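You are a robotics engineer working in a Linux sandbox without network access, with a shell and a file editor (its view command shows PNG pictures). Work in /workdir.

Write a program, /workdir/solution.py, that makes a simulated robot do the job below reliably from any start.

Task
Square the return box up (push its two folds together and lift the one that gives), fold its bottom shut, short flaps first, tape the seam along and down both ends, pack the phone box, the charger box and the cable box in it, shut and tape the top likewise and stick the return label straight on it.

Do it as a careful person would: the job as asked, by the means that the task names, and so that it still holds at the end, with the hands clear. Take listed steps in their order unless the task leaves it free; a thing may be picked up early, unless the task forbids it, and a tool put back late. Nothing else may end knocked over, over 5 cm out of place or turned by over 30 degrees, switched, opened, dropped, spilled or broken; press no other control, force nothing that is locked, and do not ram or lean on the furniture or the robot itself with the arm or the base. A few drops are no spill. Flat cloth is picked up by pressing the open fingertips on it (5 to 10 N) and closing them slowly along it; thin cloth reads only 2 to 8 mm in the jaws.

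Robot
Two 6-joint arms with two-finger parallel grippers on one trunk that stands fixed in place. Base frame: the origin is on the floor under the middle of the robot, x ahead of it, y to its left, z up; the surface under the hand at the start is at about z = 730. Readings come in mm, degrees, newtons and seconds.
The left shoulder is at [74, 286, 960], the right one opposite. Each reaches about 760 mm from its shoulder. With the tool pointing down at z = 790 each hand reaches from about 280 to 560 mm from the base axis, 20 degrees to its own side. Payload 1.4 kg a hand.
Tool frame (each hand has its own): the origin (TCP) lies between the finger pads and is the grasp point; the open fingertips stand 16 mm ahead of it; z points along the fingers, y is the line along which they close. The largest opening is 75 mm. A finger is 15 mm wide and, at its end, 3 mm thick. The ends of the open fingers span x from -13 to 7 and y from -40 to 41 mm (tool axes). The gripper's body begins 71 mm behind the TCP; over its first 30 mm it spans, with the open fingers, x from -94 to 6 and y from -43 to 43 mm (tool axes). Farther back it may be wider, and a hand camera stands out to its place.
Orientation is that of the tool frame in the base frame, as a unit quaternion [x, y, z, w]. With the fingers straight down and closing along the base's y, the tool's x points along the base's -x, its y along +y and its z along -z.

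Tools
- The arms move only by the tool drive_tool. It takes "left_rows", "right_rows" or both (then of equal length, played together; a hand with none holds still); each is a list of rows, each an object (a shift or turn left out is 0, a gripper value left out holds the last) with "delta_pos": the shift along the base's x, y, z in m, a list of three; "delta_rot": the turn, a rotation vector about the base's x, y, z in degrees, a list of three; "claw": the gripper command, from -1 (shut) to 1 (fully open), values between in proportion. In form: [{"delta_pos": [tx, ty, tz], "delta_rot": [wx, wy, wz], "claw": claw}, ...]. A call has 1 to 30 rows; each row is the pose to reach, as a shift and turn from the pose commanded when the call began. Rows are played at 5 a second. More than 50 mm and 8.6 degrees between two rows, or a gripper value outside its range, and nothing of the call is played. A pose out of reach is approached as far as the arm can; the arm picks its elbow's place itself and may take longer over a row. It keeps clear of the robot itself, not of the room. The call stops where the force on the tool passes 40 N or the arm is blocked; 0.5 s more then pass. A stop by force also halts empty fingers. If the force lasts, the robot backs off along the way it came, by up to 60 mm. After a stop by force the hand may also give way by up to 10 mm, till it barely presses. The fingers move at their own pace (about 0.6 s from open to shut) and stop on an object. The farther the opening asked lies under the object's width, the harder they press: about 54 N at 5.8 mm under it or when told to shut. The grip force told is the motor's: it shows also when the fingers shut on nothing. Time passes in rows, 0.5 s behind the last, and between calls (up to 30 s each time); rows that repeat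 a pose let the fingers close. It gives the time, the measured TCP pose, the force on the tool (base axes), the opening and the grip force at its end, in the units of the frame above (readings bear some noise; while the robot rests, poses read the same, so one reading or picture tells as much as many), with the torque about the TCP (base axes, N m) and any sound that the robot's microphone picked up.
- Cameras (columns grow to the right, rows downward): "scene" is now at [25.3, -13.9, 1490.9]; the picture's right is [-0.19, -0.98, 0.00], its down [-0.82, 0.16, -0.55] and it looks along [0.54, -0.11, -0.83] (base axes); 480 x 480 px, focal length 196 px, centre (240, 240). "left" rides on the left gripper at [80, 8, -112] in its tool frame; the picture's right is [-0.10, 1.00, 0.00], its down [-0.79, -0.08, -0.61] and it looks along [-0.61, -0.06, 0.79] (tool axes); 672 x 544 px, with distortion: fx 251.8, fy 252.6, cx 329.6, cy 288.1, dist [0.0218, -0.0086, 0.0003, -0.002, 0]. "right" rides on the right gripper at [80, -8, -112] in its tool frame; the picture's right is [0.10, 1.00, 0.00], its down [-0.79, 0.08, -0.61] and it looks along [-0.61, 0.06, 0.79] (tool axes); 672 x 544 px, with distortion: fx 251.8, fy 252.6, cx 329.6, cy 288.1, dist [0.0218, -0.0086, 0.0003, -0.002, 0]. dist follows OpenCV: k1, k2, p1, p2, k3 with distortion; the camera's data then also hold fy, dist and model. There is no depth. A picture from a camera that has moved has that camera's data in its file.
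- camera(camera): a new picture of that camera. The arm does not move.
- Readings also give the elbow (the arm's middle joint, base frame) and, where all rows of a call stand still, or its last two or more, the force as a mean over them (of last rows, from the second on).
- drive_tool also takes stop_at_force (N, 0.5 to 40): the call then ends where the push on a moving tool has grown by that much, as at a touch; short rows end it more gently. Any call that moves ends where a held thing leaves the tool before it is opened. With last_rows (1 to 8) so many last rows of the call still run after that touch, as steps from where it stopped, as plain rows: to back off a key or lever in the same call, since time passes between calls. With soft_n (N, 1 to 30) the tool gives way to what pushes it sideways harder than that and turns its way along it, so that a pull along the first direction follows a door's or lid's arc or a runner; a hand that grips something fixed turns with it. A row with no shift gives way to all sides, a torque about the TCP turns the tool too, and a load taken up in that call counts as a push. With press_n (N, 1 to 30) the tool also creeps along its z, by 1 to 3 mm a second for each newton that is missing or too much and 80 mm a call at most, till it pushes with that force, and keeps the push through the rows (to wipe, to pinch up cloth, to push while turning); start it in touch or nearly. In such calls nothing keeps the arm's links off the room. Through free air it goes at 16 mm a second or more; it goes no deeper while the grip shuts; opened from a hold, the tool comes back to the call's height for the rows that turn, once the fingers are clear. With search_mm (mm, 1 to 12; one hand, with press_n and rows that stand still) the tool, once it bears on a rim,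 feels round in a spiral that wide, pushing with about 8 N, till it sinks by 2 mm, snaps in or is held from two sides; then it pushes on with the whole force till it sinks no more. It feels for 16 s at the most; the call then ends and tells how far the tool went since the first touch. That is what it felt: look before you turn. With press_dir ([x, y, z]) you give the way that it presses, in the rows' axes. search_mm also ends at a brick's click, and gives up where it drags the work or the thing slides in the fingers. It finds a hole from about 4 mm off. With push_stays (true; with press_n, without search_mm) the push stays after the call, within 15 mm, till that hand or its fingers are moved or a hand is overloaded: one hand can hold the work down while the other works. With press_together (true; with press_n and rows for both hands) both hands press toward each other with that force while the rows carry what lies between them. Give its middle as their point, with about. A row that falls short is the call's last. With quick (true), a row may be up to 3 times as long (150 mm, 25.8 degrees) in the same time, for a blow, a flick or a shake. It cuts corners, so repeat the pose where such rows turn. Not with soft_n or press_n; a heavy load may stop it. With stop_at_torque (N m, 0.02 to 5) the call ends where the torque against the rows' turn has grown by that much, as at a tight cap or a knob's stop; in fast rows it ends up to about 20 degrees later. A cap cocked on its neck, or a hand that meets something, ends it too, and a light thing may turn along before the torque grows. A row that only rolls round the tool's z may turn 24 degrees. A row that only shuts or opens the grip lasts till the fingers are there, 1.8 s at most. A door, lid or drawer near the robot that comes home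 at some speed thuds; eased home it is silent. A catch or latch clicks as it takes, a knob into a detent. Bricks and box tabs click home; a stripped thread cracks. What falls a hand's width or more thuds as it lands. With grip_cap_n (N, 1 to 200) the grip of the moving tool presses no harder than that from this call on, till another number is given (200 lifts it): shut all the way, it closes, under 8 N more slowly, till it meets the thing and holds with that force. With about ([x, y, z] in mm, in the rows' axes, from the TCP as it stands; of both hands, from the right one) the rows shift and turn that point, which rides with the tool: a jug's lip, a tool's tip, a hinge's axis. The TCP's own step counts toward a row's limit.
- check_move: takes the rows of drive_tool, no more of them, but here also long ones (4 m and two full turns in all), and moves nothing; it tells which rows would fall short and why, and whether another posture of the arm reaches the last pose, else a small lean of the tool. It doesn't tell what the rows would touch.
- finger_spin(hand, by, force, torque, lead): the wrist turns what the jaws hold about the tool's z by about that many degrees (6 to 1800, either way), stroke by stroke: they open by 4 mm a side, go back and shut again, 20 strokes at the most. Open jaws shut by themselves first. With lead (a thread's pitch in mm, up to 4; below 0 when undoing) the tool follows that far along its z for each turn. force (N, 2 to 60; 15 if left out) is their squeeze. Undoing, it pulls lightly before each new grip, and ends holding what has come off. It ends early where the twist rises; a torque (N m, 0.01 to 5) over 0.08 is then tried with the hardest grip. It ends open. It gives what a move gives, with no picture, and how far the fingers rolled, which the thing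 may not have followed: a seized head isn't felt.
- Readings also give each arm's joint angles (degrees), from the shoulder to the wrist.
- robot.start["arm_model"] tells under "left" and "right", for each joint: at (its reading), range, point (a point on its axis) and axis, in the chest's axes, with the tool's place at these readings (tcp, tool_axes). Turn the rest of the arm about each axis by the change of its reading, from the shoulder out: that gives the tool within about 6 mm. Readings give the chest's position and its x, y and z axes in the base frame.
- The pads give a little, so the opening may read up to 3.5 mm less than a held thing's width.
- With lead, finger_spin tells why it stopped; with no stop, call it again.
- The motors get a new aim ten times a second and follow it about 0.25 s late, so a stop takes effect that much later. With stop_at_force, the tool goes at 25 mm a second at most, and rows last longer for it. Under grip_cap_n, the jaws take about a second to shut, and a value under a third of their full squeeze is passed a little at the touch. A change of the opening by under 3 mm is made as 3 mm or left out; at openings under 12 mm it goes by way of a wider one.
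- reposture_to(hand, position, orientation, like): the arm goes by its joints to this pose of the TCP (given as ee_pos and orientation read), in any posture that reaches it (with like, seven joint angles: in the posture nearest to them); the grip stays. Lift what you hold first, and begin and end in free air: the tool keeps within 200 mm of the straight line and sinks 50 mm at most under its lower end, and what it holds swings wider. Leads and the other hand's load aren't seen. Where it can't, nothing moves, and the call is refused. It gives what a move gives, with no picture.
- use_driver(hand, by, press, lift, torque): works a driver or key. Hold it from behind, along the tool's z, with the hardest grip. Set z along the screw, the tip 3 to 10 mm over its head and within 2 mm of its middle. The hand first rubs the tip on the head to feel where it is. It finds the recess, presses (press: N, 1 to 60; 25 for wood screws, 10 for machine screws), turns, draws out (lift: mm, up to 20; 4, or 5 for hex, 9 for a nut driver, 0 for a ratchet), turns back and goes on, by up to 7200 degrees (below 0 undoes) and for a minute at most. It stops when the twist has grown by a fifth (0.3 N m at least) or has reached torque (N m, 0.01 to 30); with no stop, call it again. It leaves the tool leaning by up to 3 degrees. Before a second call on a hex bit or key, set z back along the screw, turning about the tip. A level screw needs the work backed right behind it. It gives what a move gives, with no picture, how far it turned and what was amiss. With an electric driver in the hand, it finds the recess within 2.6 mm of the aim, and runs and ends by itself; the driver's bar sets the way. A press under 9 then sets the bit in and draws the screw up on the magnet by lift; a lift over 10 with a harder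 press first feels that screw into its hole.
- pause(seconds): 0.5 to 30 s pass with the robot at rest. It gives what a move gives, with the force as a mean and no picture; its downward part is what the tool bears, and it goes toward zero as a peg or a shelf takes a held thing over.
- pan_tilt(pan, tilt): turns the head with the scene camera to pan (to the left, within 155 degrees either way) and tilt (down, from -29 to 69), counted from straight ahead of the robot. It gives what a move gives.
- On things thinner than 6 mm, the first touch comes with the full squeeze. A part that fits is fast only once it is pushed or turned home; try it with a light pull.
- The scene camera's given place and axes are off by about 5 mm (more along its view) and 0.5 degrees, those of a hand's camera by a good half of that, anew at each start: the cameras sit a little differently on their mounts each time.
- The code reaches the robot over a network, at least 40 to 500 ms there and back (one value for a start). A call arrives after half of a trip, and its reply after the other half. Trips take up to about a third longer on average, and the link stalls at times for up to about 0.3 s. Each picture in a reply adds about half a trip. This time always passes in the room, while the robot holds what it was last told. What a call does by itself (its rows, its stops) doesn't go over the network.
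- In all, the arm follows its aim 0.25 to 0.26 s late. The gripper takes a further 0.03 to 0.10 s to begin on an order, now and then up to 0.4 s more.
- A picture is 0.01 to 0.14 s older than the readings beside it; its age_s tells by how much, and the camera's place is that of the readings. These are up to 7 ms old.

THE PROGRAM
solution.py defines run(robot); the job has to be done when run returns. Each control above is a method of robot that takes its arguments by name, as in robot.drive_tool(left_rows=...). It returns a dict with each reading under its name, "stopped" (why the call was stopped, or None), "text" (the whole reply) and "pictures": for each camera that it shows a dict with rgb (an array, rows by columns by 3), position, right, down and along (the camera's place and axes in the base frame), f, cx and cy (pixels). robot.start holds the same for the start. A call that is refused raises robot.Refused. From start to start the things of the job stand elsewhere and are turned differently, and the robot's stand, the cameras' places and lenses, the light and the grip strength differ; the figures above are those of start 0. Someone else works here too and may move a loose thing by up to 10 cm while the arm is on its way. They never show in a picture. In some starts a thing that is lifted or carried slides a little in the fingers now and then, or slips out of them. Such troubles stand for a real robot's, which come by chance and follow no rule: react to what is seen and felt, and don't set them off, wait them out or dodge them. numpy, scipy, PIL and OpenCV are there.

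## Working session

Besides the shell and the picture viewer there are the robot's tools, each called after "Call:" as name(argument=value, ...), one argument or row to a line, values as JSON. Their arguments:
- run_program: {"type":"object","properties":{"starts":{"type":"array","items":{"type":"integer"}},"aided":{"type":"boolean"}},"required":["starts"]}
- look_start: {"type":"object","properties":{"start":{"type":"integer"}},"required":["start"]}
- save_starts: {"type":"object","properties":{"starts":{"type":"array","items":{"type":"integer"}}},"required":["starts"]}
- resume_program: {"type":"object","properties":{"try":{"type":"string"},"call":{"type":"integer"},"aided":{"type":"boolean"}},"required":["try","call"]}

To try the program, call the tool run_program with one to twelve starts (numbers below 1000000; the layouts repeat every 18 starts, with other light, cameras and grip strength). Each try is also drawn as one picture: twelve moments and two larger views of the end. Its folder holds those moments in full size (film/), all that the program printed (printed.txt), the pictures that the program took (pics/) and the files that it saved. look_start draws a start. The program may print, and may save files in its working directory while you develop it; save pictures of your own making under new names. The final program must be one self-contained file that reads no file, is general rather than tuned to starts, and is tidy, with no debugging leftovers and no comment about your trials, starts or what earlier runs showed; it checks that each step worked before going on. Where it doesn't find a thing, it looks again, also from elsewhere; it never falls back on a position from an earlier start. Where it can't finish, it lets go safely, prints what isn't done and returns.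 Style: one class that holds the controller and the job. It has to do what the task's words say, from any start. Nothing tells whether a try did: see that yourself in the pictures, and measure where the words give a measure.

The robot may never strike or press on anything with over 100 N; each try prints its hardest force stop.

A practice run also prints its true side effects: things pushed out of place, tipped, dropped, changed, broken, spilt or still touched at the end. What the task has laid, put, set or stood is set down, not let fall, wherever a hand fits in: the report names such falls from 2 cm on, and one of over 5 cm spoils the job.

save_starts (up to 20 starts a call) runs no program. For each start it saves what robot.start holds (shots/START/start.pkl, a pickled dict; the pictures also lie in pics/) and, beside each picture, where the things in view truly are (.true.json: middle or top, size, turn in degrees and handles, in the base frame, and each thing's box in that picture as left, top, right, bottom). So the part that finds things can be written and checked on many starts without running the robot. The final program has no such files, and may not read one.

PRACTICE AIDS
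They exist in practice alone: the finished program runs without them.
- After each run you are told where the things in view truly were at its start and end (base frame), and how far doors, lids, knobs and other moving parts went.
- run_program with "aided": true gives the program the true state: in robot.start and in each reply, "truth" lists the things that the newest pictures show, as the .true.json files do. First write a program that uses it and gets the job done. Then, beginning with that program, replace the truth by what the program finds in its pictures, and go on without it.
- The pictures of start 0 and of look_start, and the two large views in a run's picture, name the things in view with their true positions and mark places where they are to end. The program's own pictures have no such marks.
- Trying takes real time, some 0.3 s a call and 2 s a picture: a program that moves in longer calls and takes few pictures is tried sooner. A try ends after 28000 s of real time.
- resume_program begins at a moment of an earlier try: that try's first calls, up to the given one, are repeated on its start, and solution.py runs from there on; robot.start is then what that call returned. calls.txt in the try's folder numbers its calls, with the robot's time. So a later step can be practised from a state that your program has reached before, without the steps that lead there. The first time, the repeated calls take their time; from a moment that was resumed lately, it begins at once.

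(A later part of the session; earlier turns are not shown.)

```bash
cd /workdir && cat src/d_see.py
```

```text
    # ------------------------------------------------------------ where things are
    def box_pose(self, state):
        """Middle and axes of the box; a lying one has its z toward the robot."""
        x, y, yaw, skew = state[:4]
        u, w = heading(yaw), heading(yaw + 90)
        if self.stance == "lying":
            return np.array([x, y, TABLE + 4 + 70 * sin(skew)]), np.column_stack([u, Z, -w])
        return np.array([x, y, TABLE + (48 if self.bottom_shut else 116)]), np.column_stack([u, w, Z])

    def parts(self, name, whole=False, state=None):
        """The thing as blocks. Its state is x, y and yaw; the box adds its skew and the angles of its four upper flaps."""
        state = self.things[name] if state is None else state
        if name == "box":
            return placed(box_parts(state[3], state[4:], 90 * self.bottom_shut), *self.box_pose(state))
        for hand, held in self.held.items():
            if held and held.name == name:
                return placed(placed(shape(name, whole), *self.in_hand(hand, state)), *self.tool(hand))
        return placed(shape(name, whole), np.array([*state[:2], TABLE]), turned(state[2] * Z))

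    def in_hand(self, hand, state=None):
        """Origin and axes of the held thing in those of the tool. Its state is how it has shifted and turned in the fingers."""
        held = self.held[hand]
        state = self.things[held.name] if state is None else state
        turn = turned(state[3:])
        return turn @ held.origin + state[:3], turn @ held.axes

    def picture(self, camera):
        """A new view, with the arms blanked out of it."""
        if not self.at_rest:
            self.now, self.at_rest = self.robot.pause(seconds=0.6), True
        shot = self.robot.camera(camera=camera)["pictures"][camera]
        left, _, right = np.linalg.svd(np.column_stack([shot["right"], shot["down"], shot["along"]]))
        rgb = cv2.GaussianBlur(np.asarray(shot["rgb"], np.float32), (0, 0), 0.7)
        view = SimpleNamespace(camera=camera, position=np.array(shot["position"], float), axes=left @ right, nudge=np.zeros(6), rgb=rgb,
                               focal=np.array([shot["f"], shot.get("fy", shot["f"])]), centre=np.array([shot["cx"], shot["cy"]]),
                               dist=shot.get("dist", np.zeros(5)))
        if camera in HANDS:
            position, axes = tool_pose(BASES[camera], self.read_joints(camera))
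            view.position, view.axes = (view.position - position) @ axes, axes.T @ view.axes
            view.joints = self.joints(camera) - self.offsets[camera]
        red, green, blue = np.log(rgb + 3).transpose(2, 0, 1)
        view.tones = np.dstack([red - green, blue - green, green])
        eye, hidden = self.eye(view), np.zeros(green.shape, np.uint8)
        for hand in HANDS:
            balls = arm_balls(self.base(hand), self.joints(hand), hand_balls(self.width(hand)))
            depths = (balls[:, :3] - eye[0]) @ eye[1][:, 2]
            for pixel, depth, radius in zip(project(view, eye, balls[:, :3]), depths, balls[:, 3] + (8 if hand == camera else 16)):
                if depth > radius + 15:
                    cv2.circle(hidden, pixel.astype(int), int(shot["f"] * radius / depth), 1, -1)
        view.tones[hidden > 0] = np.nan
        return view

    def eye(self, view):
        """The camera's place and axes, as far as they are known."""
        error = self.mounts[view.camera] + view.nudge
        position, axes = view.position + view.axes @ error[:3], view.axes @ turned(error[3:])
        if view.camera not in HANDS:
            return position, axes
        tcp, tool = self.tool(view.camera, view.joints + self.offsets[view.camera])
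        return tcp + tool @ position, tool @ axes

    def marks(self, name, view, spacing):
        others = [part for other in self.things if other not in (name, "sticker") for part in self.parts(other, whole=True)]
        return outline(self.parts(name), others, self.eye(view)[0], spacing / view.focal[0])

    def find(self, name, view, but=()):
        """Search the whole table for a thing that lies on it; its best place, and how well that fits."""
        flat = self.parts(name, state=np.r_[0, 0, 0, 2, np.zeros(4)])
        height = max(centre[2] for centre, _, _ in flat)
        flat = [(centre * [1, 1, 0], axes, half + 30 * np.abs(axes[2])) for centre, axes, half in flat]
        grid = GRID + height * Z
        tones = self.against_table(view, grid)
        free = self.covered(view, grid, [self.table]) & ~self.covered(view, grid, self.obstacles(but=[name, *but]))
        tone = np.nan_to_num(np.clip(tones @ COLOURS[name], -0.5 * (name == "label"), 1)) * free
        tone = cv2.morphologyEx(tone, cv2.MORPH_CLOSE, np.ones((5, 5) if name == "phone" else (3, 3)))
        size = 4 * int(max(np.linalg.norm(centre) + half[:2].max() for centre, _, half in flat) / 4) + 60
        patch = np.stack(np.meshgrid(*[np.arange(-size, size + 1, 4.0)] * 2, 0, 0, indexing="ij"), -1)[:, :, 0]
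        best = -np.inf, None
        for yaw in np.arange(-180, 180 if name == "gun" else 0, 7.5):
            away = gap(patch, placed(flat, TCP, turned(yaw * Z)))
            inside, ring = away < 0, (away > 10) & (away < 30)
            fit = cv2.filter2D(tone, -1, inside / inside.sum() - ring / ring.sum())
            if fit.max() > best[0]:
                best = fit.max(), np.array([*grid[np.unravel_index(fit.argmax(), fit.shape)][:2], yaw])
        return best[::-1]

    def covered(self, view, grid, blocks):
        """Where on the grid the view shows one of the blocks."""
        eye, mask = self.eye(view), np.zeros(view.tones.shape[:2], np.float32)
        for centre, axes, half in blocks:
            corners = project(view, eye, centre + (np.array(list(itertools.product((-1, 1), repeat=3))) * (half + 3)) @ axes.T)
            cv2.fillConvexPoly(mask, cv2.convexHull(np.round(corners).astype(np.int32)), 1)
        return sample(mask, project(view, eye, grid)) > 0.5

    def against_table(self, view, points):
        """The view's tones at the points, less that of the bare table."""
        middle = np.array(list(itertools.product(range(250, 680, 15), range(-500, 200, 15), [TABLE])))
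        table, tones = (sample(view.tones, project(view, self.eye(view), where)) for where in (middle, points))
        return tones - np.nanmedian(table, axis=0)

    def map_table(self, view):
        """Take the table's rim from a view of it."""
        tones = np.nan_to_num(self.against_table(view, GRID + TABLE * Z), nan=9)
        bare = (np.abs(tones[..., 0] - tones[..., 1]) < 0.07) & (np.abs(tones[..., 2]) < 0.35)
        _, labels, stats, _ = cv2.connectedComponentsWithStats(cv2.morphologyEx(bare.astype(np.uint8), cv2.MORPH_OPEN, np.ones((5, 5))))
        points = GRID[labels == 1 + stats[1:, cv2.CC_STAT_AREA].argmax()]
        centre, size, yaw = cv2.minAreaRect(points[:, :2].astype(np.float32))
        self.table = block((*centre, TABLE), (size[0] - 24, size[1] - 24, 0), turned(yaw * Z))

    def seek(self, name, views, reach, swing):
        """Move a thing to where, within reach and swing of its place, its outline fits the views best."""
        state, step = self.things[name], max(reach / 8, 3.0)
        shifts = np.array(list(itertools.product(*[np.arange(-reach, reach + 1, step)] * 2, [0])))
        turns, middle = np.linspace(-swing, swing, 2 * int(swing / 5) + 3), np.array([*state[:2], 0])
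        score = np.zeros((len(turns), len(shifts))) - 0.5 * np.linalg.norm(shifts, axis=1) / reach - 0.5 * np.abs(turns[:, None]) / swing
        for view in views:
            marks, eye = self.marks(name, view, 5 if view.camera == "scene" else 20), self.eye(view)
            pairs = (marks.points + np.array([-1, 1])[:, None, None] * (step + 2) * marks.out)[:, marks.outer] - middle
            for row, turn in zip(score, turns):
                inner, outer = project(view, eye, (pairs @ turned(turn * Z).T + middle)[:, None] + shifts[:, None])
                row += np.nan_to_num(contrast(view, name, inner, outer), nan=0.25).sum(1)
        turn, shift = np.unravel_index(score.argmax(), score.shape)
        state[:3] += *shifts[shift, :2], turns[turn]
        return score.max()

    def align(self, view, names):
        """Turn the view's camera till the things' outlines fit it."""
        for span, step in ((7, 1.4), (1.4, 0.7)):
            (position, axes), nods = self.eye(view), np.arange(-span, span + 0.1, step)
            turns = np.array(list(itertools.product(nods, nods, np.linspace(-0.7, 0.7, 5) * span)))
            score = -0.1 * np.linalg.norm(turns, axis=1)
            for name in names:
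                marks = self.marks(name, view, 12)
                wide = np.radians(step) * np.linalg.norm(marks.points - position, axis=1, keepdims=True) * marks.out
                inner, outer = (project(view, (position, axes @ turned(turns)), marks.points + side * wide) for side in (-1, 1))
                score += np.nan_to_num(contrast(view, name, inner, outer), nan=0.25).sum(1)
            view.nudge[3:] += turns[score.argmax()]

    def mount_from_fingers(self, views):
        """What is known of a hand camera's mount, as mean and spread, from where it sees the open fingertips."""
        view, equations = views[0], []
        backdrop = np.sort([view.rgb[..., 1] for view in views], axis=0)[-2:].mean(0)
        for side in (-1, 1):
            tip = np.array([6.2, 38.5 * side, 15.5])
            guess = project(view, (view.position, view.axes), tip)
            patch = cv2.resize(cv2.getRectSubPix(backdrop, (35, 35), guess.tolist()), None, fx=4, fy=4, interpolation=cv2.INTER_CUBIC)
            rows, columns = np.nonzero(patch <= np.percentile(patch, (3, 60)).mean())
            apex = guess + (np.array([columns[rows < rows.min() + 5].mean(), rows.min()]) - 69.5) / 4
            across = np.c_[np.eye(2), (view.centre - apex) / view.focal]
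            equations += list(np.c_[across, across @ ((tip - view.position) @ view.axes)])
        equations = np.array(equations)
        shift, miss = np.linalg.lstsq(equations[:, :3], equations[:, 3], rcond=None)[:2]
        if miss.sum() > 1.5 or np.abs(shift).max() > 15:
            return np.zeros(6), np.array([2.5, 2.5, 5, 0.25, 0.25, 0.25])
        return np.r_[shift, 0, 0, 0], np.array([0.7, 0.7, 1.2, 0.25, 0.25, 0.25])

    def fit(self, views, spreads, reaches, calibrate=None):
        """Adjust the things, within the spreads given for their states, till their outlines lie on the views' edges.

        With calibrate (mean and spread of each camera's mount), the arms' offsets and the cameras' mounts are adjusted too.
        Gives, for each thing and view, the number of outline points that lie on an edge and the number in sight.
        """
        unknown = {name: (self.things[name], self.things[name].copy(), np.array(spread, float)) for name, spread in spreads.items()}
        for index, view in enumerate(views):
            sway = [0.5, 0.5, 0.5, 0.05, 0.05, 0.05] if view.camera == "scene" else [1.2, 1.2, 1.2 if len(views) > 1 else 5, 0.25, 0.25, 0.25]
            unknown[index] = view.nudge, np.zeros(6), np.array(sway)
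            if calibrate:
                unknown["mount", view.camera] = self.mounts[view.camera], *calibrate[view.camera]
            if calibrate and view.camera in HANDS:
                unknown["offset", view.camera] = self.offsets[view.camera], *OFFSETS
        ends = np.cumsum([len(value) for value, _, _ in unknown.values()])
        slots = {key: slice(end - len(unknown[key][0]), end) for key, end in zip(unknown, ends)}

        def varied(key, function):
            value, results = unknown[key][0], []
            for i in range(len(value)):
                value[i] += 0.01
                results.append(function())
                value[i] -= 0.01
            return results

        for reach in reaches:
            rows, misses, weights, tally = [], [], [], {name: np.zeros((len(views), 2)) for name in spreads}
            shapes = {name: (self.parts(name), varied(name, lambda: self.parts(name))) for name in spreads}
            for index, view in enumerate(views):
                eye, span = self.eye(view), max(1.5, reach / 2) if view.camera == "scene" else reach
                eyes = {key: varied(key, lambda: self.eye(view)) for key in (index, ("mount", view.camera), ("offset", view.camera)) if key in unknown}
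                for name, (parts, others) in shapes.items():
                    marks = self.marks(name, view, 3 if view.camera == "scene" else 6)
                    pixels = project(view, eye, marks.points)
                    normals = project(view, eye, marks.points + marks.out) - pixels
                    tangents = project(view, eye, marks.points + np.cross(marks.out, marks.points - eye[0]) / 300) - pixels
                    tangents /= np.linalg.norm(tangents, axis=1, keepdims=True) + 1e-9
                    normals -= tangents * (normals * tangents).sum(1, keepdims=True)
                    normals /= np.linalg.norm(normals, axis=1, keepdims=True) + 1e-9
                    miss, clear = find_edges(view, name, pixels, normals, marks.outer, span)
                    tally[name][index] = ((clear > 0.3) & (np.abs(miss) < 1.5) & marks.outer).sum(), (~np.isnan(clear) & marks.outer).sum()
                    row = np.zeros((len(pixels), ends[-1]))
                    changed = {key: [project(view, other, marks.points) for other in eyes[key]] for key in eyes}
                    changed[name] = [project(view, eye, points_of(marks, other)) for other in others]
                    for key, results in changed.items():
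                        row[:, slots[key]] = ((np.array(results) - pixels) * normals).sum(-1).T / 0.01
                    use = clear > 0.1
                    rows, misses, weights = rows + [row[use]], misses + [np.c_[miss, np.full(len(miss), span)][use]], weights + [clear[use]]
            rows, (misses, spans), weights = np.vstack(rows), np.vstack(misses).T, np.concatenate(weights)
            off, spread = (np.concatenate([part(*entry) for entry in unknown.values()]) for part in (lambda v, m, s: v - m, lambda v, m, s: s))
            change, loose = np.zeros(ends[-1]), np.zeros(ends[-1])
            for index in range(len(views)):
                loose[slots[index]] = 0.1
            for scale in (2, 1, 0.5, 0.3, 0.3):
                trust = 0.3 * weights / (1 + ((misses - rows @ change) / (scale * spans)) ** 2) ** 2
                firm = 1 / (spread ** 2 + loose * (off + change) ** 2 + 1e-8)
                change = np.linalg.solve(rows.T @ (rows * trust[:, None]) + np.diag(firm), rows.T @ (trust * misses) - firm * off)
            for key, (value, _, _) in unknown.items():
                value += change[slots[key]]
        return tally

    def discover(self, name, view):
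        """Look for a thing all over the table in one view; tell whether it was found."""
        state, fit = self.find(name, view)
        if fit > 0.45:
            self.things[name] = np.r_[state, 2, 0, 0, 0, 0] if name == "box" else state
            self.seek(name, [view], 12, 90 if name == "charger" else 12)
        return fit > 0.45

    def find_leaflet(self, view):
        trials = []
        for place in itertools.product((600, 800), (-400, -200, 0, 200)):
            self.things["leaflet"] = np.array([*place, -90.0])
            self.seek("leaflet", [view], 110, 15)
            trials.append((self.seek("leaflet", [view], 30, 6), self.things["leaflet"]))
        self.things["leaflet"] = max(trials, key=lambda trial: trial[0])[1]

    def face_carton(self, views):
        """Turn the flat carton's yaw, if need be, so that the slots between its upper flaps lie left of its middle."""
        state = self.things["box"]
        local = np.array(list(itertools.product((-25, 25), np.arange(-12, 13), np.r_[-108:-55:4, 56:109:4])))
        points = np.c_[local[:, 0] + local[:, 1], local[:, 2], np.full(len(local), 9)] @ turned(state[2] * Z).T + [*state[:2], TABLE]
        light = np.ma.masked_invalid([sample(view.tones, project(view, self.eye(view), points))[:, 2] for view in views])
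        lines = light.reshape(len(views), 2, 25, -1).mean(-1)
        if (lines.mean(-1) - lines.min(-1)).sum(0).argmax():
            state[2] = wrap(state[2] + 180)

    def calibrate(self, views):
        """Fit the arms' offsets, the cameras' mounts and the things' places to views from many postures."""
        mounts = {hand: self.mount_from_fingers([view for view in views if view.camera == hand]) for hand in HANDS}
        mounts["scene"] = np.zeros(6), np.array([2, 2, 4, 0.2, 0.2, 0.2])
        spreads = {name: np.pad([15, 15, 6], (0, len(state) - 3)) for name, state in self.things.items()}
        self.fit(views[:1], spreads, (6, 4, 3))
        for reaches in ((12, 8, 5, 3), (5, 3, 2, 2)):
            for view in views[1:]:
                view.nudge[:] = 0
                self.align(view, [name for name in self.things if name not in ("gun", "leaflet")])
            tally = self.fit(views, spreads, reaches, mounts)
        return tally

    def survey(self):
        """Find everything, and learn from the same pictures where the hands and cameras truly are."""
        self.rebase()
        self.things.clear()
        self.park()
        self.now = self.robot.pan_tilt(pan=-12, tilt=58)
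        views = [self.picture("scene")]
        self.map_table(views[0])
        self.find_leaflet(views[0])
        missing = [name for name in ("box", "gun", "label", "charger", "cable", "phone") if not self.discover(name, views[0])]
        for hand in HANDS:
            for q in SURVEY:
                self.assume(hand, q)
                views.append(self.picture(hand))
            self.park(hand)
        self.calibrate(views)
        for name in missing:
            if not any(self.discover(name, view) and self.measure(name, views, 20, 12) > FITS for view in views):
                raise RuntimeError(f"the {name} is nowhere to be seen")
        self.face_carton(views)
        self.surveyed = True

    def measure(self, name, views, reach, swing):
        """Fit a thing to the views from within reach and swing of its place; give the share of its outline that they bear out."""
        spread, spans = [12, 12, 8], (8, 5, 3, 2)
        if name in self.carried():
            spread, spans = np.array([5, 1, 4, 1, 3, 1]) * reach / 24, (reach / 2, reach / 3, reach / 5, *spans)
        elif name == "box":
            stiff = self.sealed or self.things[name][3] < 10
            spread += [0 if stiff or self.bottom_shut else 8] + [0 if stiff else 10] * 4
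        for view in views:
            view.nudge[:] = 0
        while reach > 15 and name not in self.carried():
            self.seek(name, views, reach, swing)
            reach, swing = reach / 5, swing / 5
        on_edge, in_sight = self.fit(views, {name: spread}, spans)[name].sum(0)
        self.share = on_edge / max(in_sight, 20), in_sight
        return on_edge / max(in_sight, 20)

    def look(self, name, cameras=CAMERAS):
        """Find a thing again, where it should be or farther off; give how far that is from where it should be."""
        expected, views = self.things[name].copy(), [self.picture(camera) for camera in cameras]
        for reach, swing in ((24, 12), (130, 90)):
            if self.measure(name, views, reach, swing) > FITS:
                return np.linalg.norm(self.things[name][:3] - expected[:3])
            self.things[name] = expected.copy()
        raise RuntimeError(f"the {name} is not where it should be")
```

```bash
cd /workdir && cat src/e_hand.py src/g_job.py src/z_run.py
```

```text
    # ------------------------------------------------------------ moving things about
    def take(self, name, choose):
        """Grip a thing with the hand and the grasp, in the thing's own axes, that choose() gives; give these two."""
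        for _ in range(3):
            hand, grasp = choose()
            self.travel(hand, above(on(self.things[name], grasp), HOVER))
            if self.look(name, [hand]) < 15:
                break
        else:
            raise RuntimeError(f"the {name} does not stay in its place")
        spot = on(self.things[name], grasp)
        self.go(step=20, **{hand: [above(spot, 35), spot]})
        width, force, weight, centre = GRIPS[name]
        if abs(self.grip(hand, 0, force) - width) > 4:
            raise RuntimeError(f"the fingers missed the {name}")
        position, axes = pose_of(grasp)
        origin = -(position + self.miss(hand)[2] * Z) @ axes
        balls = balls_of(placed(shape(name, whole=True), origin, axes.T))
        self.held[hand] = SimpleNamespace(name=name, origin=origin, axes=axes.T, weight=weight, centre=origin + centre @ axes,
                                          balls=balls, opening=grasp.opening, source=self.things[name])
        self.homes.setdefault(name, self.things[name])
        self.things[name] = np.zeros(6)
        return hand, grasp

    def holding(self, hand, state, height=TABLE):
        """The spot at which the held thing has this state."""
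        origin, axes = self.in_hand(hand)
        return on(state, Spot(TCP, axes.T, origin), height)

    def lower(self, hand, state, height=TABLE, opening=None):
        """From above its place, set the held thing down and let go of it."""
        held, spot = self.held[hand], self.holding(hand, state, height)
        self.go(step=25, **{hand: above(spot, 20)})
        self.go(step=8, **{hand: above(spot, 2)})
        self.held[hand], self.things[held.name] = None, np.array(state[:3], float)
        self.go(rows=3, **{hand: spot})
        self.grip(hand, opening or held.opening)

    def carry(self, hand, state, rise):
        """Lift the held thing, bring it to another place on the table and leave it there."""
        self.shift(hand, rise * Z, step=15, rows=3)
        goal = above(self.holding(hand, state), rise)
        way = np.array([self.joints_at(hand, spot) for spot in line(self.aim[hand], goal, 20)])
        if joint_room(way - self.offsets[hand]).min() > 3 and self.clearance(hand, way, self.balls(hand), self.obstacles()).min() > 12:
            self.go(**{hand: goal})
        else:
            self.travel(hand, goal)
        self.lower(hand, state)
        self.shift(hand, HOVER * Z)

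    def can_take(self, hand, name, grasp, state=None, more=(), margin=5):
        spot = on(self.things[name] if state is None else state, grasp)
        return self.can_reach(hand, [spot, above(spot, HOVER)], [*self.obstacles(but=[name]), *more], margin)

    def room_round(self, name, states):
        """The least gap between a thing, at any of these states, and the others."""
        return gap(np.array([balls_of(self.parts(name, True, state)) for state in states]), self.obstacles(but=[name])).min()

    def weight(self, name):
        return GRIPS[name][2] if name in GRIPS else 1.2 + sum(self.weight(item) for item in ITEMS if item not in self.things)

    def slide(self, name, goal, slack):
        """Slide a thing under pressing fingertips to within the slack (mm, degrees) of a goal (x, y, yaw)."""
        press, drag = 2.5 + 1.7 * self.weight(name), 1 + self.weight(name)
        for _ in range(8):
            if near(self.things[name], goal, slack):
                return
            touches, way = self.plan_slide(name, goal, turn=slack[1] < 180)

            def tips(state, rise=0, push=TCP):
                return {hand: touch._replace(point=on(state, touch).point + rise * Z, push=push) for hand, touch in touches.items()}

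            self.park(*(hand for hand in HANDS if hand not in touches))
            for hand, spot in tips(way[0], 60).items():
                self.travel(hand, spot)
            if self.look(name, ["scene", *touches]) > 15:
                continue
            way += np.linspace(1, 0, len(way))[:, None] * (self.things[name][:3] - way[0])
            self.go(step=20, **tips(way[0], 4))
            self.go(rows=4, **tips(way[0], 0, -press * Z))
            paths = {hand: [tips(state)[hand] for state in way] for hand in touches}
            self.go(step=14, **{hand: [b._replace(push=drag * unit(b.point - a.point) - press * Z) for a, b in zip(path, path[1:])] for hand, path in paths.items()})
            for _ in range(3):
                short = {hand: (path[-1].point - self.where(hand)) * [1, 1, 0] for hand, path in paths.items()}
                self.note("slid", *short.values())
                if np.abs([*short.values()]).max() > 3:
                    self.go(rows=3, **{hand: moved(self.aim[hand], short[hand]) for hand in touches})
            self.things[name][:3] = way[-1]
            self.go(rows=3, **tips(way[-1], 2))
            self.go(**tips(way[-1], 60))
            self.look(name, ["scene", *touches])
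        raise RuntimeError(f"the {name} does not slide to its place")

    def plan_slide(self, name, goal, turn):
        """Fingertips on the thing (two turn it, one only draws it along) and a free way toward the goal."""
        state, blocks = self.things[name], self.obstacles(but=[name])
        start, goal = state[:3], np.array([*goal[:2], state[2] + np.clip(wrap(goal[2] - state[2]), -50, 50)])
        top, across = balls_of(self.parts(name, whole=True))[:, 2].max() - TABLE + 2 * (name == "box"), 95 * heading(90 - (start[2] + goal[2]) / 2)
        plans = [({"left": across, "right": -across}, goal, 17)] * turn
        plans += [({hand: TCP}, np.r_[goal[:2], start[2]], count) for count in (17, 9) for hand in HANDS[::-1]]

        def room(way):
            return min(20, self.room_round(name, [np.r_[step, state[3:]] for step in way]))

        upright, stretched = [(lean, 0) for lean in (22, 15, -10, 0, 8)], [*itertools.product((72, 64, 56), (90, -90)), (50, 0), (40, 0), (30, 0)]
        for leans, (points, end, count) in itertools.product((upright, stretched), plans):
            way = max(((np.linspace(start, end, 17) + np.outer(sin(np.linspace(0, 180, 17)), [*bulge, 0]))[:count]
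                       for bulge in sorted(itertools.product(range(-90, 91, 30), repeat=2), key=np.linalg.norm)), key=lambda way: room(way[2:]))
            touches = {}
            for (hand, point), (lean, roll) in itertools.product(points.items(), leans):
                touch = Spot(point + top * Z, np.eye(3), opening=0)
                out = heading(bearing(on(way[count // 2], touch).point - BASES[hand]))
                touch = touch._replace(axes=frame(sin(lean) * out - cos(lean) * Z, -out) @ turned(roll * Z))
                if self.can_reach(hand, [touch._replace(point=on(step, touch).point + rise * Z) for step in way[::4] for rise in (0, 60)], blocks):
                    touches[hand] = touch
            arms = [[arm_balls(self.base(hand), self.joints_at(hand, touch._replace(point=on(step, touch).point)), hand_balls(0)) for hand, touch in touches.items()]
                    for step in way[::4]]
            crowded = len(touches) == 2 and min(apart(*pair) for pair in arms) < self.elbow_room + 12
            if len(touches) == len(points) and not crowded and room(way[2:]) > min(15, room([start])):
                return touches, way
        raise RuntimeError(f"no hand can slide the {name}")

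    # ------------------------------------------------------------ making room
    def packing_grasp(self, name, place=None):
        """The left hand's grasp with which an item fits into the box, if the hand can take it so where it lies, or with ease at a place."""
        pitch, off = PACKING[name][:2]
        grasps = [item_grasp(name, flip, pitch, 0, off) for flip in (0, 180)]
        open_box = block((*FILLING[:2], TABLE + 80), (226, 176, 160), turned(FILLING[2] * Z))
        more, margin = ([], 3) if place is None else ([open_box], 5)
        return next((grasp for grasp in grasps if self.can_take("left", name, grasp, place, more, margin)), None)

    def lies_aside(self, name, place=None):
        """Whether an item is out of the way and can be packed from where it lies, or from a place."""
        return balls_of(self.parts(name, True, place))[:, 1].min() > ASIDE - 10 * (place is None) and self.packing_grasp(name, place)

    def plan_aside(self, name):
        """A grasp of the left hand and a place for the item beside the work, or None."""
        options = sorted(itertools.product((0, 180), range(-55, 56, 5), (0, -8, 8, -16, 16), (0, -12, 12, -24, 24)),
                         key=lambda option: np.abs(option) @ [0, 1, 5, 0.7])
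        _, width, height = ITEMS[name]
        grasps = (item_grasp(name, *option) for option in options)
        grasps = (grasp for grasp in grasps if grasp.point[2] + abs(grasp.axes[2, 1]) * width / 2 < height - 11)
        places = sorted(itertools.product(range(330, 561, 15), range(ASIDE + 25, 420, 15), range(0, 360, 30)),
                        key=lambda place: np.hypot(place[0] - 330, 2 * (place[1] - ASIDE)))
        places = [np.array(place) for place in places if gap(np.array([[*place[:2], TABLE, 0]]), [self.table]) < 1]
        for grasp in itertools.islice((grasp for grasp in grasps if self.can_take("left", name, grasp)), 0, 200, 20):
            for place in places:
                if self.can_take("left", name, grasp, place) and self.room_round(name, [place]) > 32 and self.lies_aside(name, place):
                    return grasp, place

    def set_aside(self, name):
        """Put an item where it is out of the way and can be packed from; tell whether the left hand could."""
        plan = self.plan_aside(name)

        def choose():
            nonlocal plan
            if not self.can_take("left", name, plan[0]):
                plan = self.plan_aside(name)
            if not plan:
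                raise RuntimeError(f"the {name} is out of reach")
            return "left", plan[0]

        if plan:
            self.take(name, choose)
            self.carry("left", plan[1], 50)
            self.look(name, ["left"])
        return bool(plan)

    def bring_near(self, name):
        """Slide an item to where the left hand can take it."""
        state = self.things[name]
        shifts = sorted(itertools.product(range(-160, 161, 20), range(-160, 161, 20), [0]), key=np.linalg.norm)
        grasps = [item_grasp(name, flip, pitch, 0, 0) for flip in (0, 180) for pitch in (-15, 0, 15)]
        for goal in state + shifts:
            if self.room_round(name, [goal]) > 25 and any(self.can_take("left", name, grasp, goal) for grasp in grasps):
                self.slide(name, goal, (20, 180))
                return self.park("right")
        raise RuntimeError(f"there is no room to bring the {name} to")

    def clear_table(self):
        """Put the items that are still to be packed aside."""
        for _ in range(8):
            strays = [name for name in ITEMS if name in self.things and not self.lies_aside(name)]
            if not strays:
                return
            if not any(self.set_aside(name) for name in strays):
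                self.bring_near(strays[0])
        raise RuntimeError("the items are still in the way")

    def plan_gun(self, goal):
        """A grasp of the right hand and the place, at the goal or on the way to it, to which it can carry the tape gun; or None."""
        state = self.things["gun"]
        options = sorted(itertools.product(range(-60, -130, -12), range(-15, -46, -5), (0, -6, 6, -12, 12)), key=lambda option: np.abs(option) @ [1, 0.4, 2])
        grasps = [gun_grasp(-48, 0, pitch, 0) for pitch in (12, 0, 24)] + [gun_grasp(along, 180, pitch, lean) for along, pitch, lean in options]
        grasps = [grasp for grasp in grasps if self.can_take("right", "gun", grasp)]
        ends = [state + part * np.r_[goal[:2] - state[:2], wrap(goal[2] - state[2])] for part in (1, 0.85, 0.7, 0.5)]
        return next(((grasp, end) for end in ends for grasp in grasps if self.can_take("right", "gun", grasp, end)), None)

    def move_gun(self, goal, slack):
        """Move the tape gun to within the slack (mm, degrees) of a goal, in one go or more."""
        def choose():
            nonlocal plan
            plan = self.plan_gun(goal)
            if not plan:
                raise RuntimeError("the tape gun is out of reach")
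            return "right", plan[0]

        for _ in range(5):
            if near(self.things["gun"], goal, slack):
                return
            plan = self.plan_gun(goal)
            if plan:
                self.take("gun", choose)
                self.carry("right", plan[1], 22)
                self.look("gun", ["right"])
            else:
                self.homes.setdefault("gun", self.things["gun"].copy())
                self.slide("gun", goal, (25, 180))
        raise RuntimeError("the tape gun is not in its place")

    # ------------------------------------------------------------ the job
    def gun_is_back(self):
        return "gun" not in self.homes or "gun" not in self.carried() and near(self.things["gun"], self.homes["gun"], (25, 15))

    def put_gun_back(self):
        if self.sealed and self.room_round("gun", [self.homes["gun"]]) < 12:
            self.bring_box(TAPING)
        self.move_gun(self.homes["gun"], (20, 10))

    def undone(self):
        """What is left to do, in order, each with the step that does it."""
        if not self.surveyed:
            return [("find the things, fold, pack, tape and label the box", self.survey)]
        skew, *flaps = self.things["box"][3:]
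        bottom, lying, folded = not self.bottom_shut, self.stance == "lying", min(flaps) > LEANING
        steps = [(bottom and lying and skew < 65, "square the box up", self.square_up),
                 (bottom and lying, "stand the box bottom up", self.stand_up),
                 (bottom and not folded, "fold the bottom shut", self.crease),
                 (bottom and not self.sealed, "tape the bottom", self.seal),
                 (bottom, "turn the box over", self.lay_down),
                 (bottom or lying, "stand the box upright", self.stand_up),
                 *((name in self.things, f"pack the {name} box", functools.partial(self.pack, name)) for name in ITEMS),
                 (bottom or not folded, "fold the top shut", self.crease),
                 (bottom or not self.sealed, "tape the top", self.seal),
                 ("label" in self.things, "take the label", self.peel_label),
                 ("sticker" not in self.things, "lay the label on the box", self.lay_label),
                 (not self.labelled, "press the label on straight", self.press_label),
                 (not self.gun_is_back(), "put the tape gun back", self.put_gun_back)]
        return [(what, step) for due, what, step in steps if due]

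    def attempt(self, *steps):
        """Do the steps; give what went wrong, if anything did."""
        try:
            for step in steps:
                step()
        except (RuntimeError, ValueError, self.robot.Refused) as trouble:
            return trouble

    def work(self):
        """Do the job. Where a step goes wrong, get clear, look everything over and go on from what is seen."""
        tries, trouble = Counter(), None
        while self.undone() and tries[self.undone()[0][0]] < TRIES:
            what, step = self.undone()[0]
            tries[what] += 1
            trouble = self.attempt(step)
            if trouble:
                self.attempt(self.recover, self.review)
        if not self.gun_is_back() and self.attempt(self.put_gun_back):
            self.attempt(self.recover)
        for hand in HANDS:
            self.attempt(functools.partial(self.park, hand))
        if self.undone():
            print(f"Not done: {'; '.join(what for what, _ in self.undone())}.", f"Last trouble: {trouble}." * bool(trouble))
        else:
            print("The box is folded, packed, taped and labelled.")

    def recover(self):
        """Take the hands off the work, and put what they carry back where it came from."""
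        self.rebase()
        for hand in HANDS:
            with contextlib.suppress(RuntimeError):
                has_label = hand == "left" and self.swivel is not None
                if not self.held[hand] and not has_label and self.opening[hand] < self.width(hand) + 1:
                    self.grip(hand, min(OPEN, self.width(hand) + 22))
                rest = self.aim[hand]
                retreats = [above(rest, rise, back) for rise, back in ((50, 0),) * bool(self.held[hand]) + ((25, 55), (0, 55), (40, 0), (0, 25))]
                self.go(step=15, **{hand: next((spot for spot in retreats if self.leeway(hand, spot) > 4), rest)})
        for hand in HANDS:
            with contextlib.suppress(RuntimeError):
                if self.held[hand]:
                    self.carry(hand, self.held[hand].source, 30)

    def review(self):
        """Look the table over for whatever may have moved."""
        if not self.surveyed:
            return
        self.park()
        view, lost = self.picture("scene"), {}
        for name in (*ITEMS, "gun"):
            if name in self.things and name not in self.carried():
                lost[name] = self.things[name].copy()
                if self.measure(name, [view], 10, 8) > FITS:
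                    del lost[name]
                else:
                    del self.things[name]
        for name, state in lost.items():
            if not self.discover(name, view):
                self.things[name] = state
        self.review_box()

    def review_box(self):
        """Find out how the box stands and how far it is folded."""
        self.watch()
        views, known, shut = [self.picture(camera) for camera in CAMERAS], self.things["box"], self.bottom_shut
        forms = [(self.stance, shut, known[3:])]
        if self.sealed:
            forms += [("lying", True, (90, 0, 0, 0, 0))] * (not shut)
        else:
            forms += [("lying", shut, (skew, 0, 0, 0, 0)) for skew in ((90,) if shut else (2, 25, 55, 85))]
            forms += [("standing", shut, (90 if shut or any(flaps) else 82, *flaps)) for flaps in FOLDS]
        fits = []
        for self.stance, self.bottom_shut, form in forms:
            self.things["box"] = np.r_[known[:3], form]
            fits.append((self.measure("box", views, 150, 60) + 0.03 * (not fits), self.stance, self.bottom_shut, self.things["box"]))
        self.note("review", *["%.2f %s %s;" % (fit[0], fit[1][0], ints(fit[3][3:])) for fit in sorted(fits, key=lambda fit: -fit[0])[:2]])
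        _, self.stance, self.bottom_shut, self.things["box"] = max([(FITS, forms[0][0], shut, known), *fits], key=lambda fit: fit[0])
        self.sealed &= self.stance == "standing"


def run(robot):
    Packer(robot).work()
```

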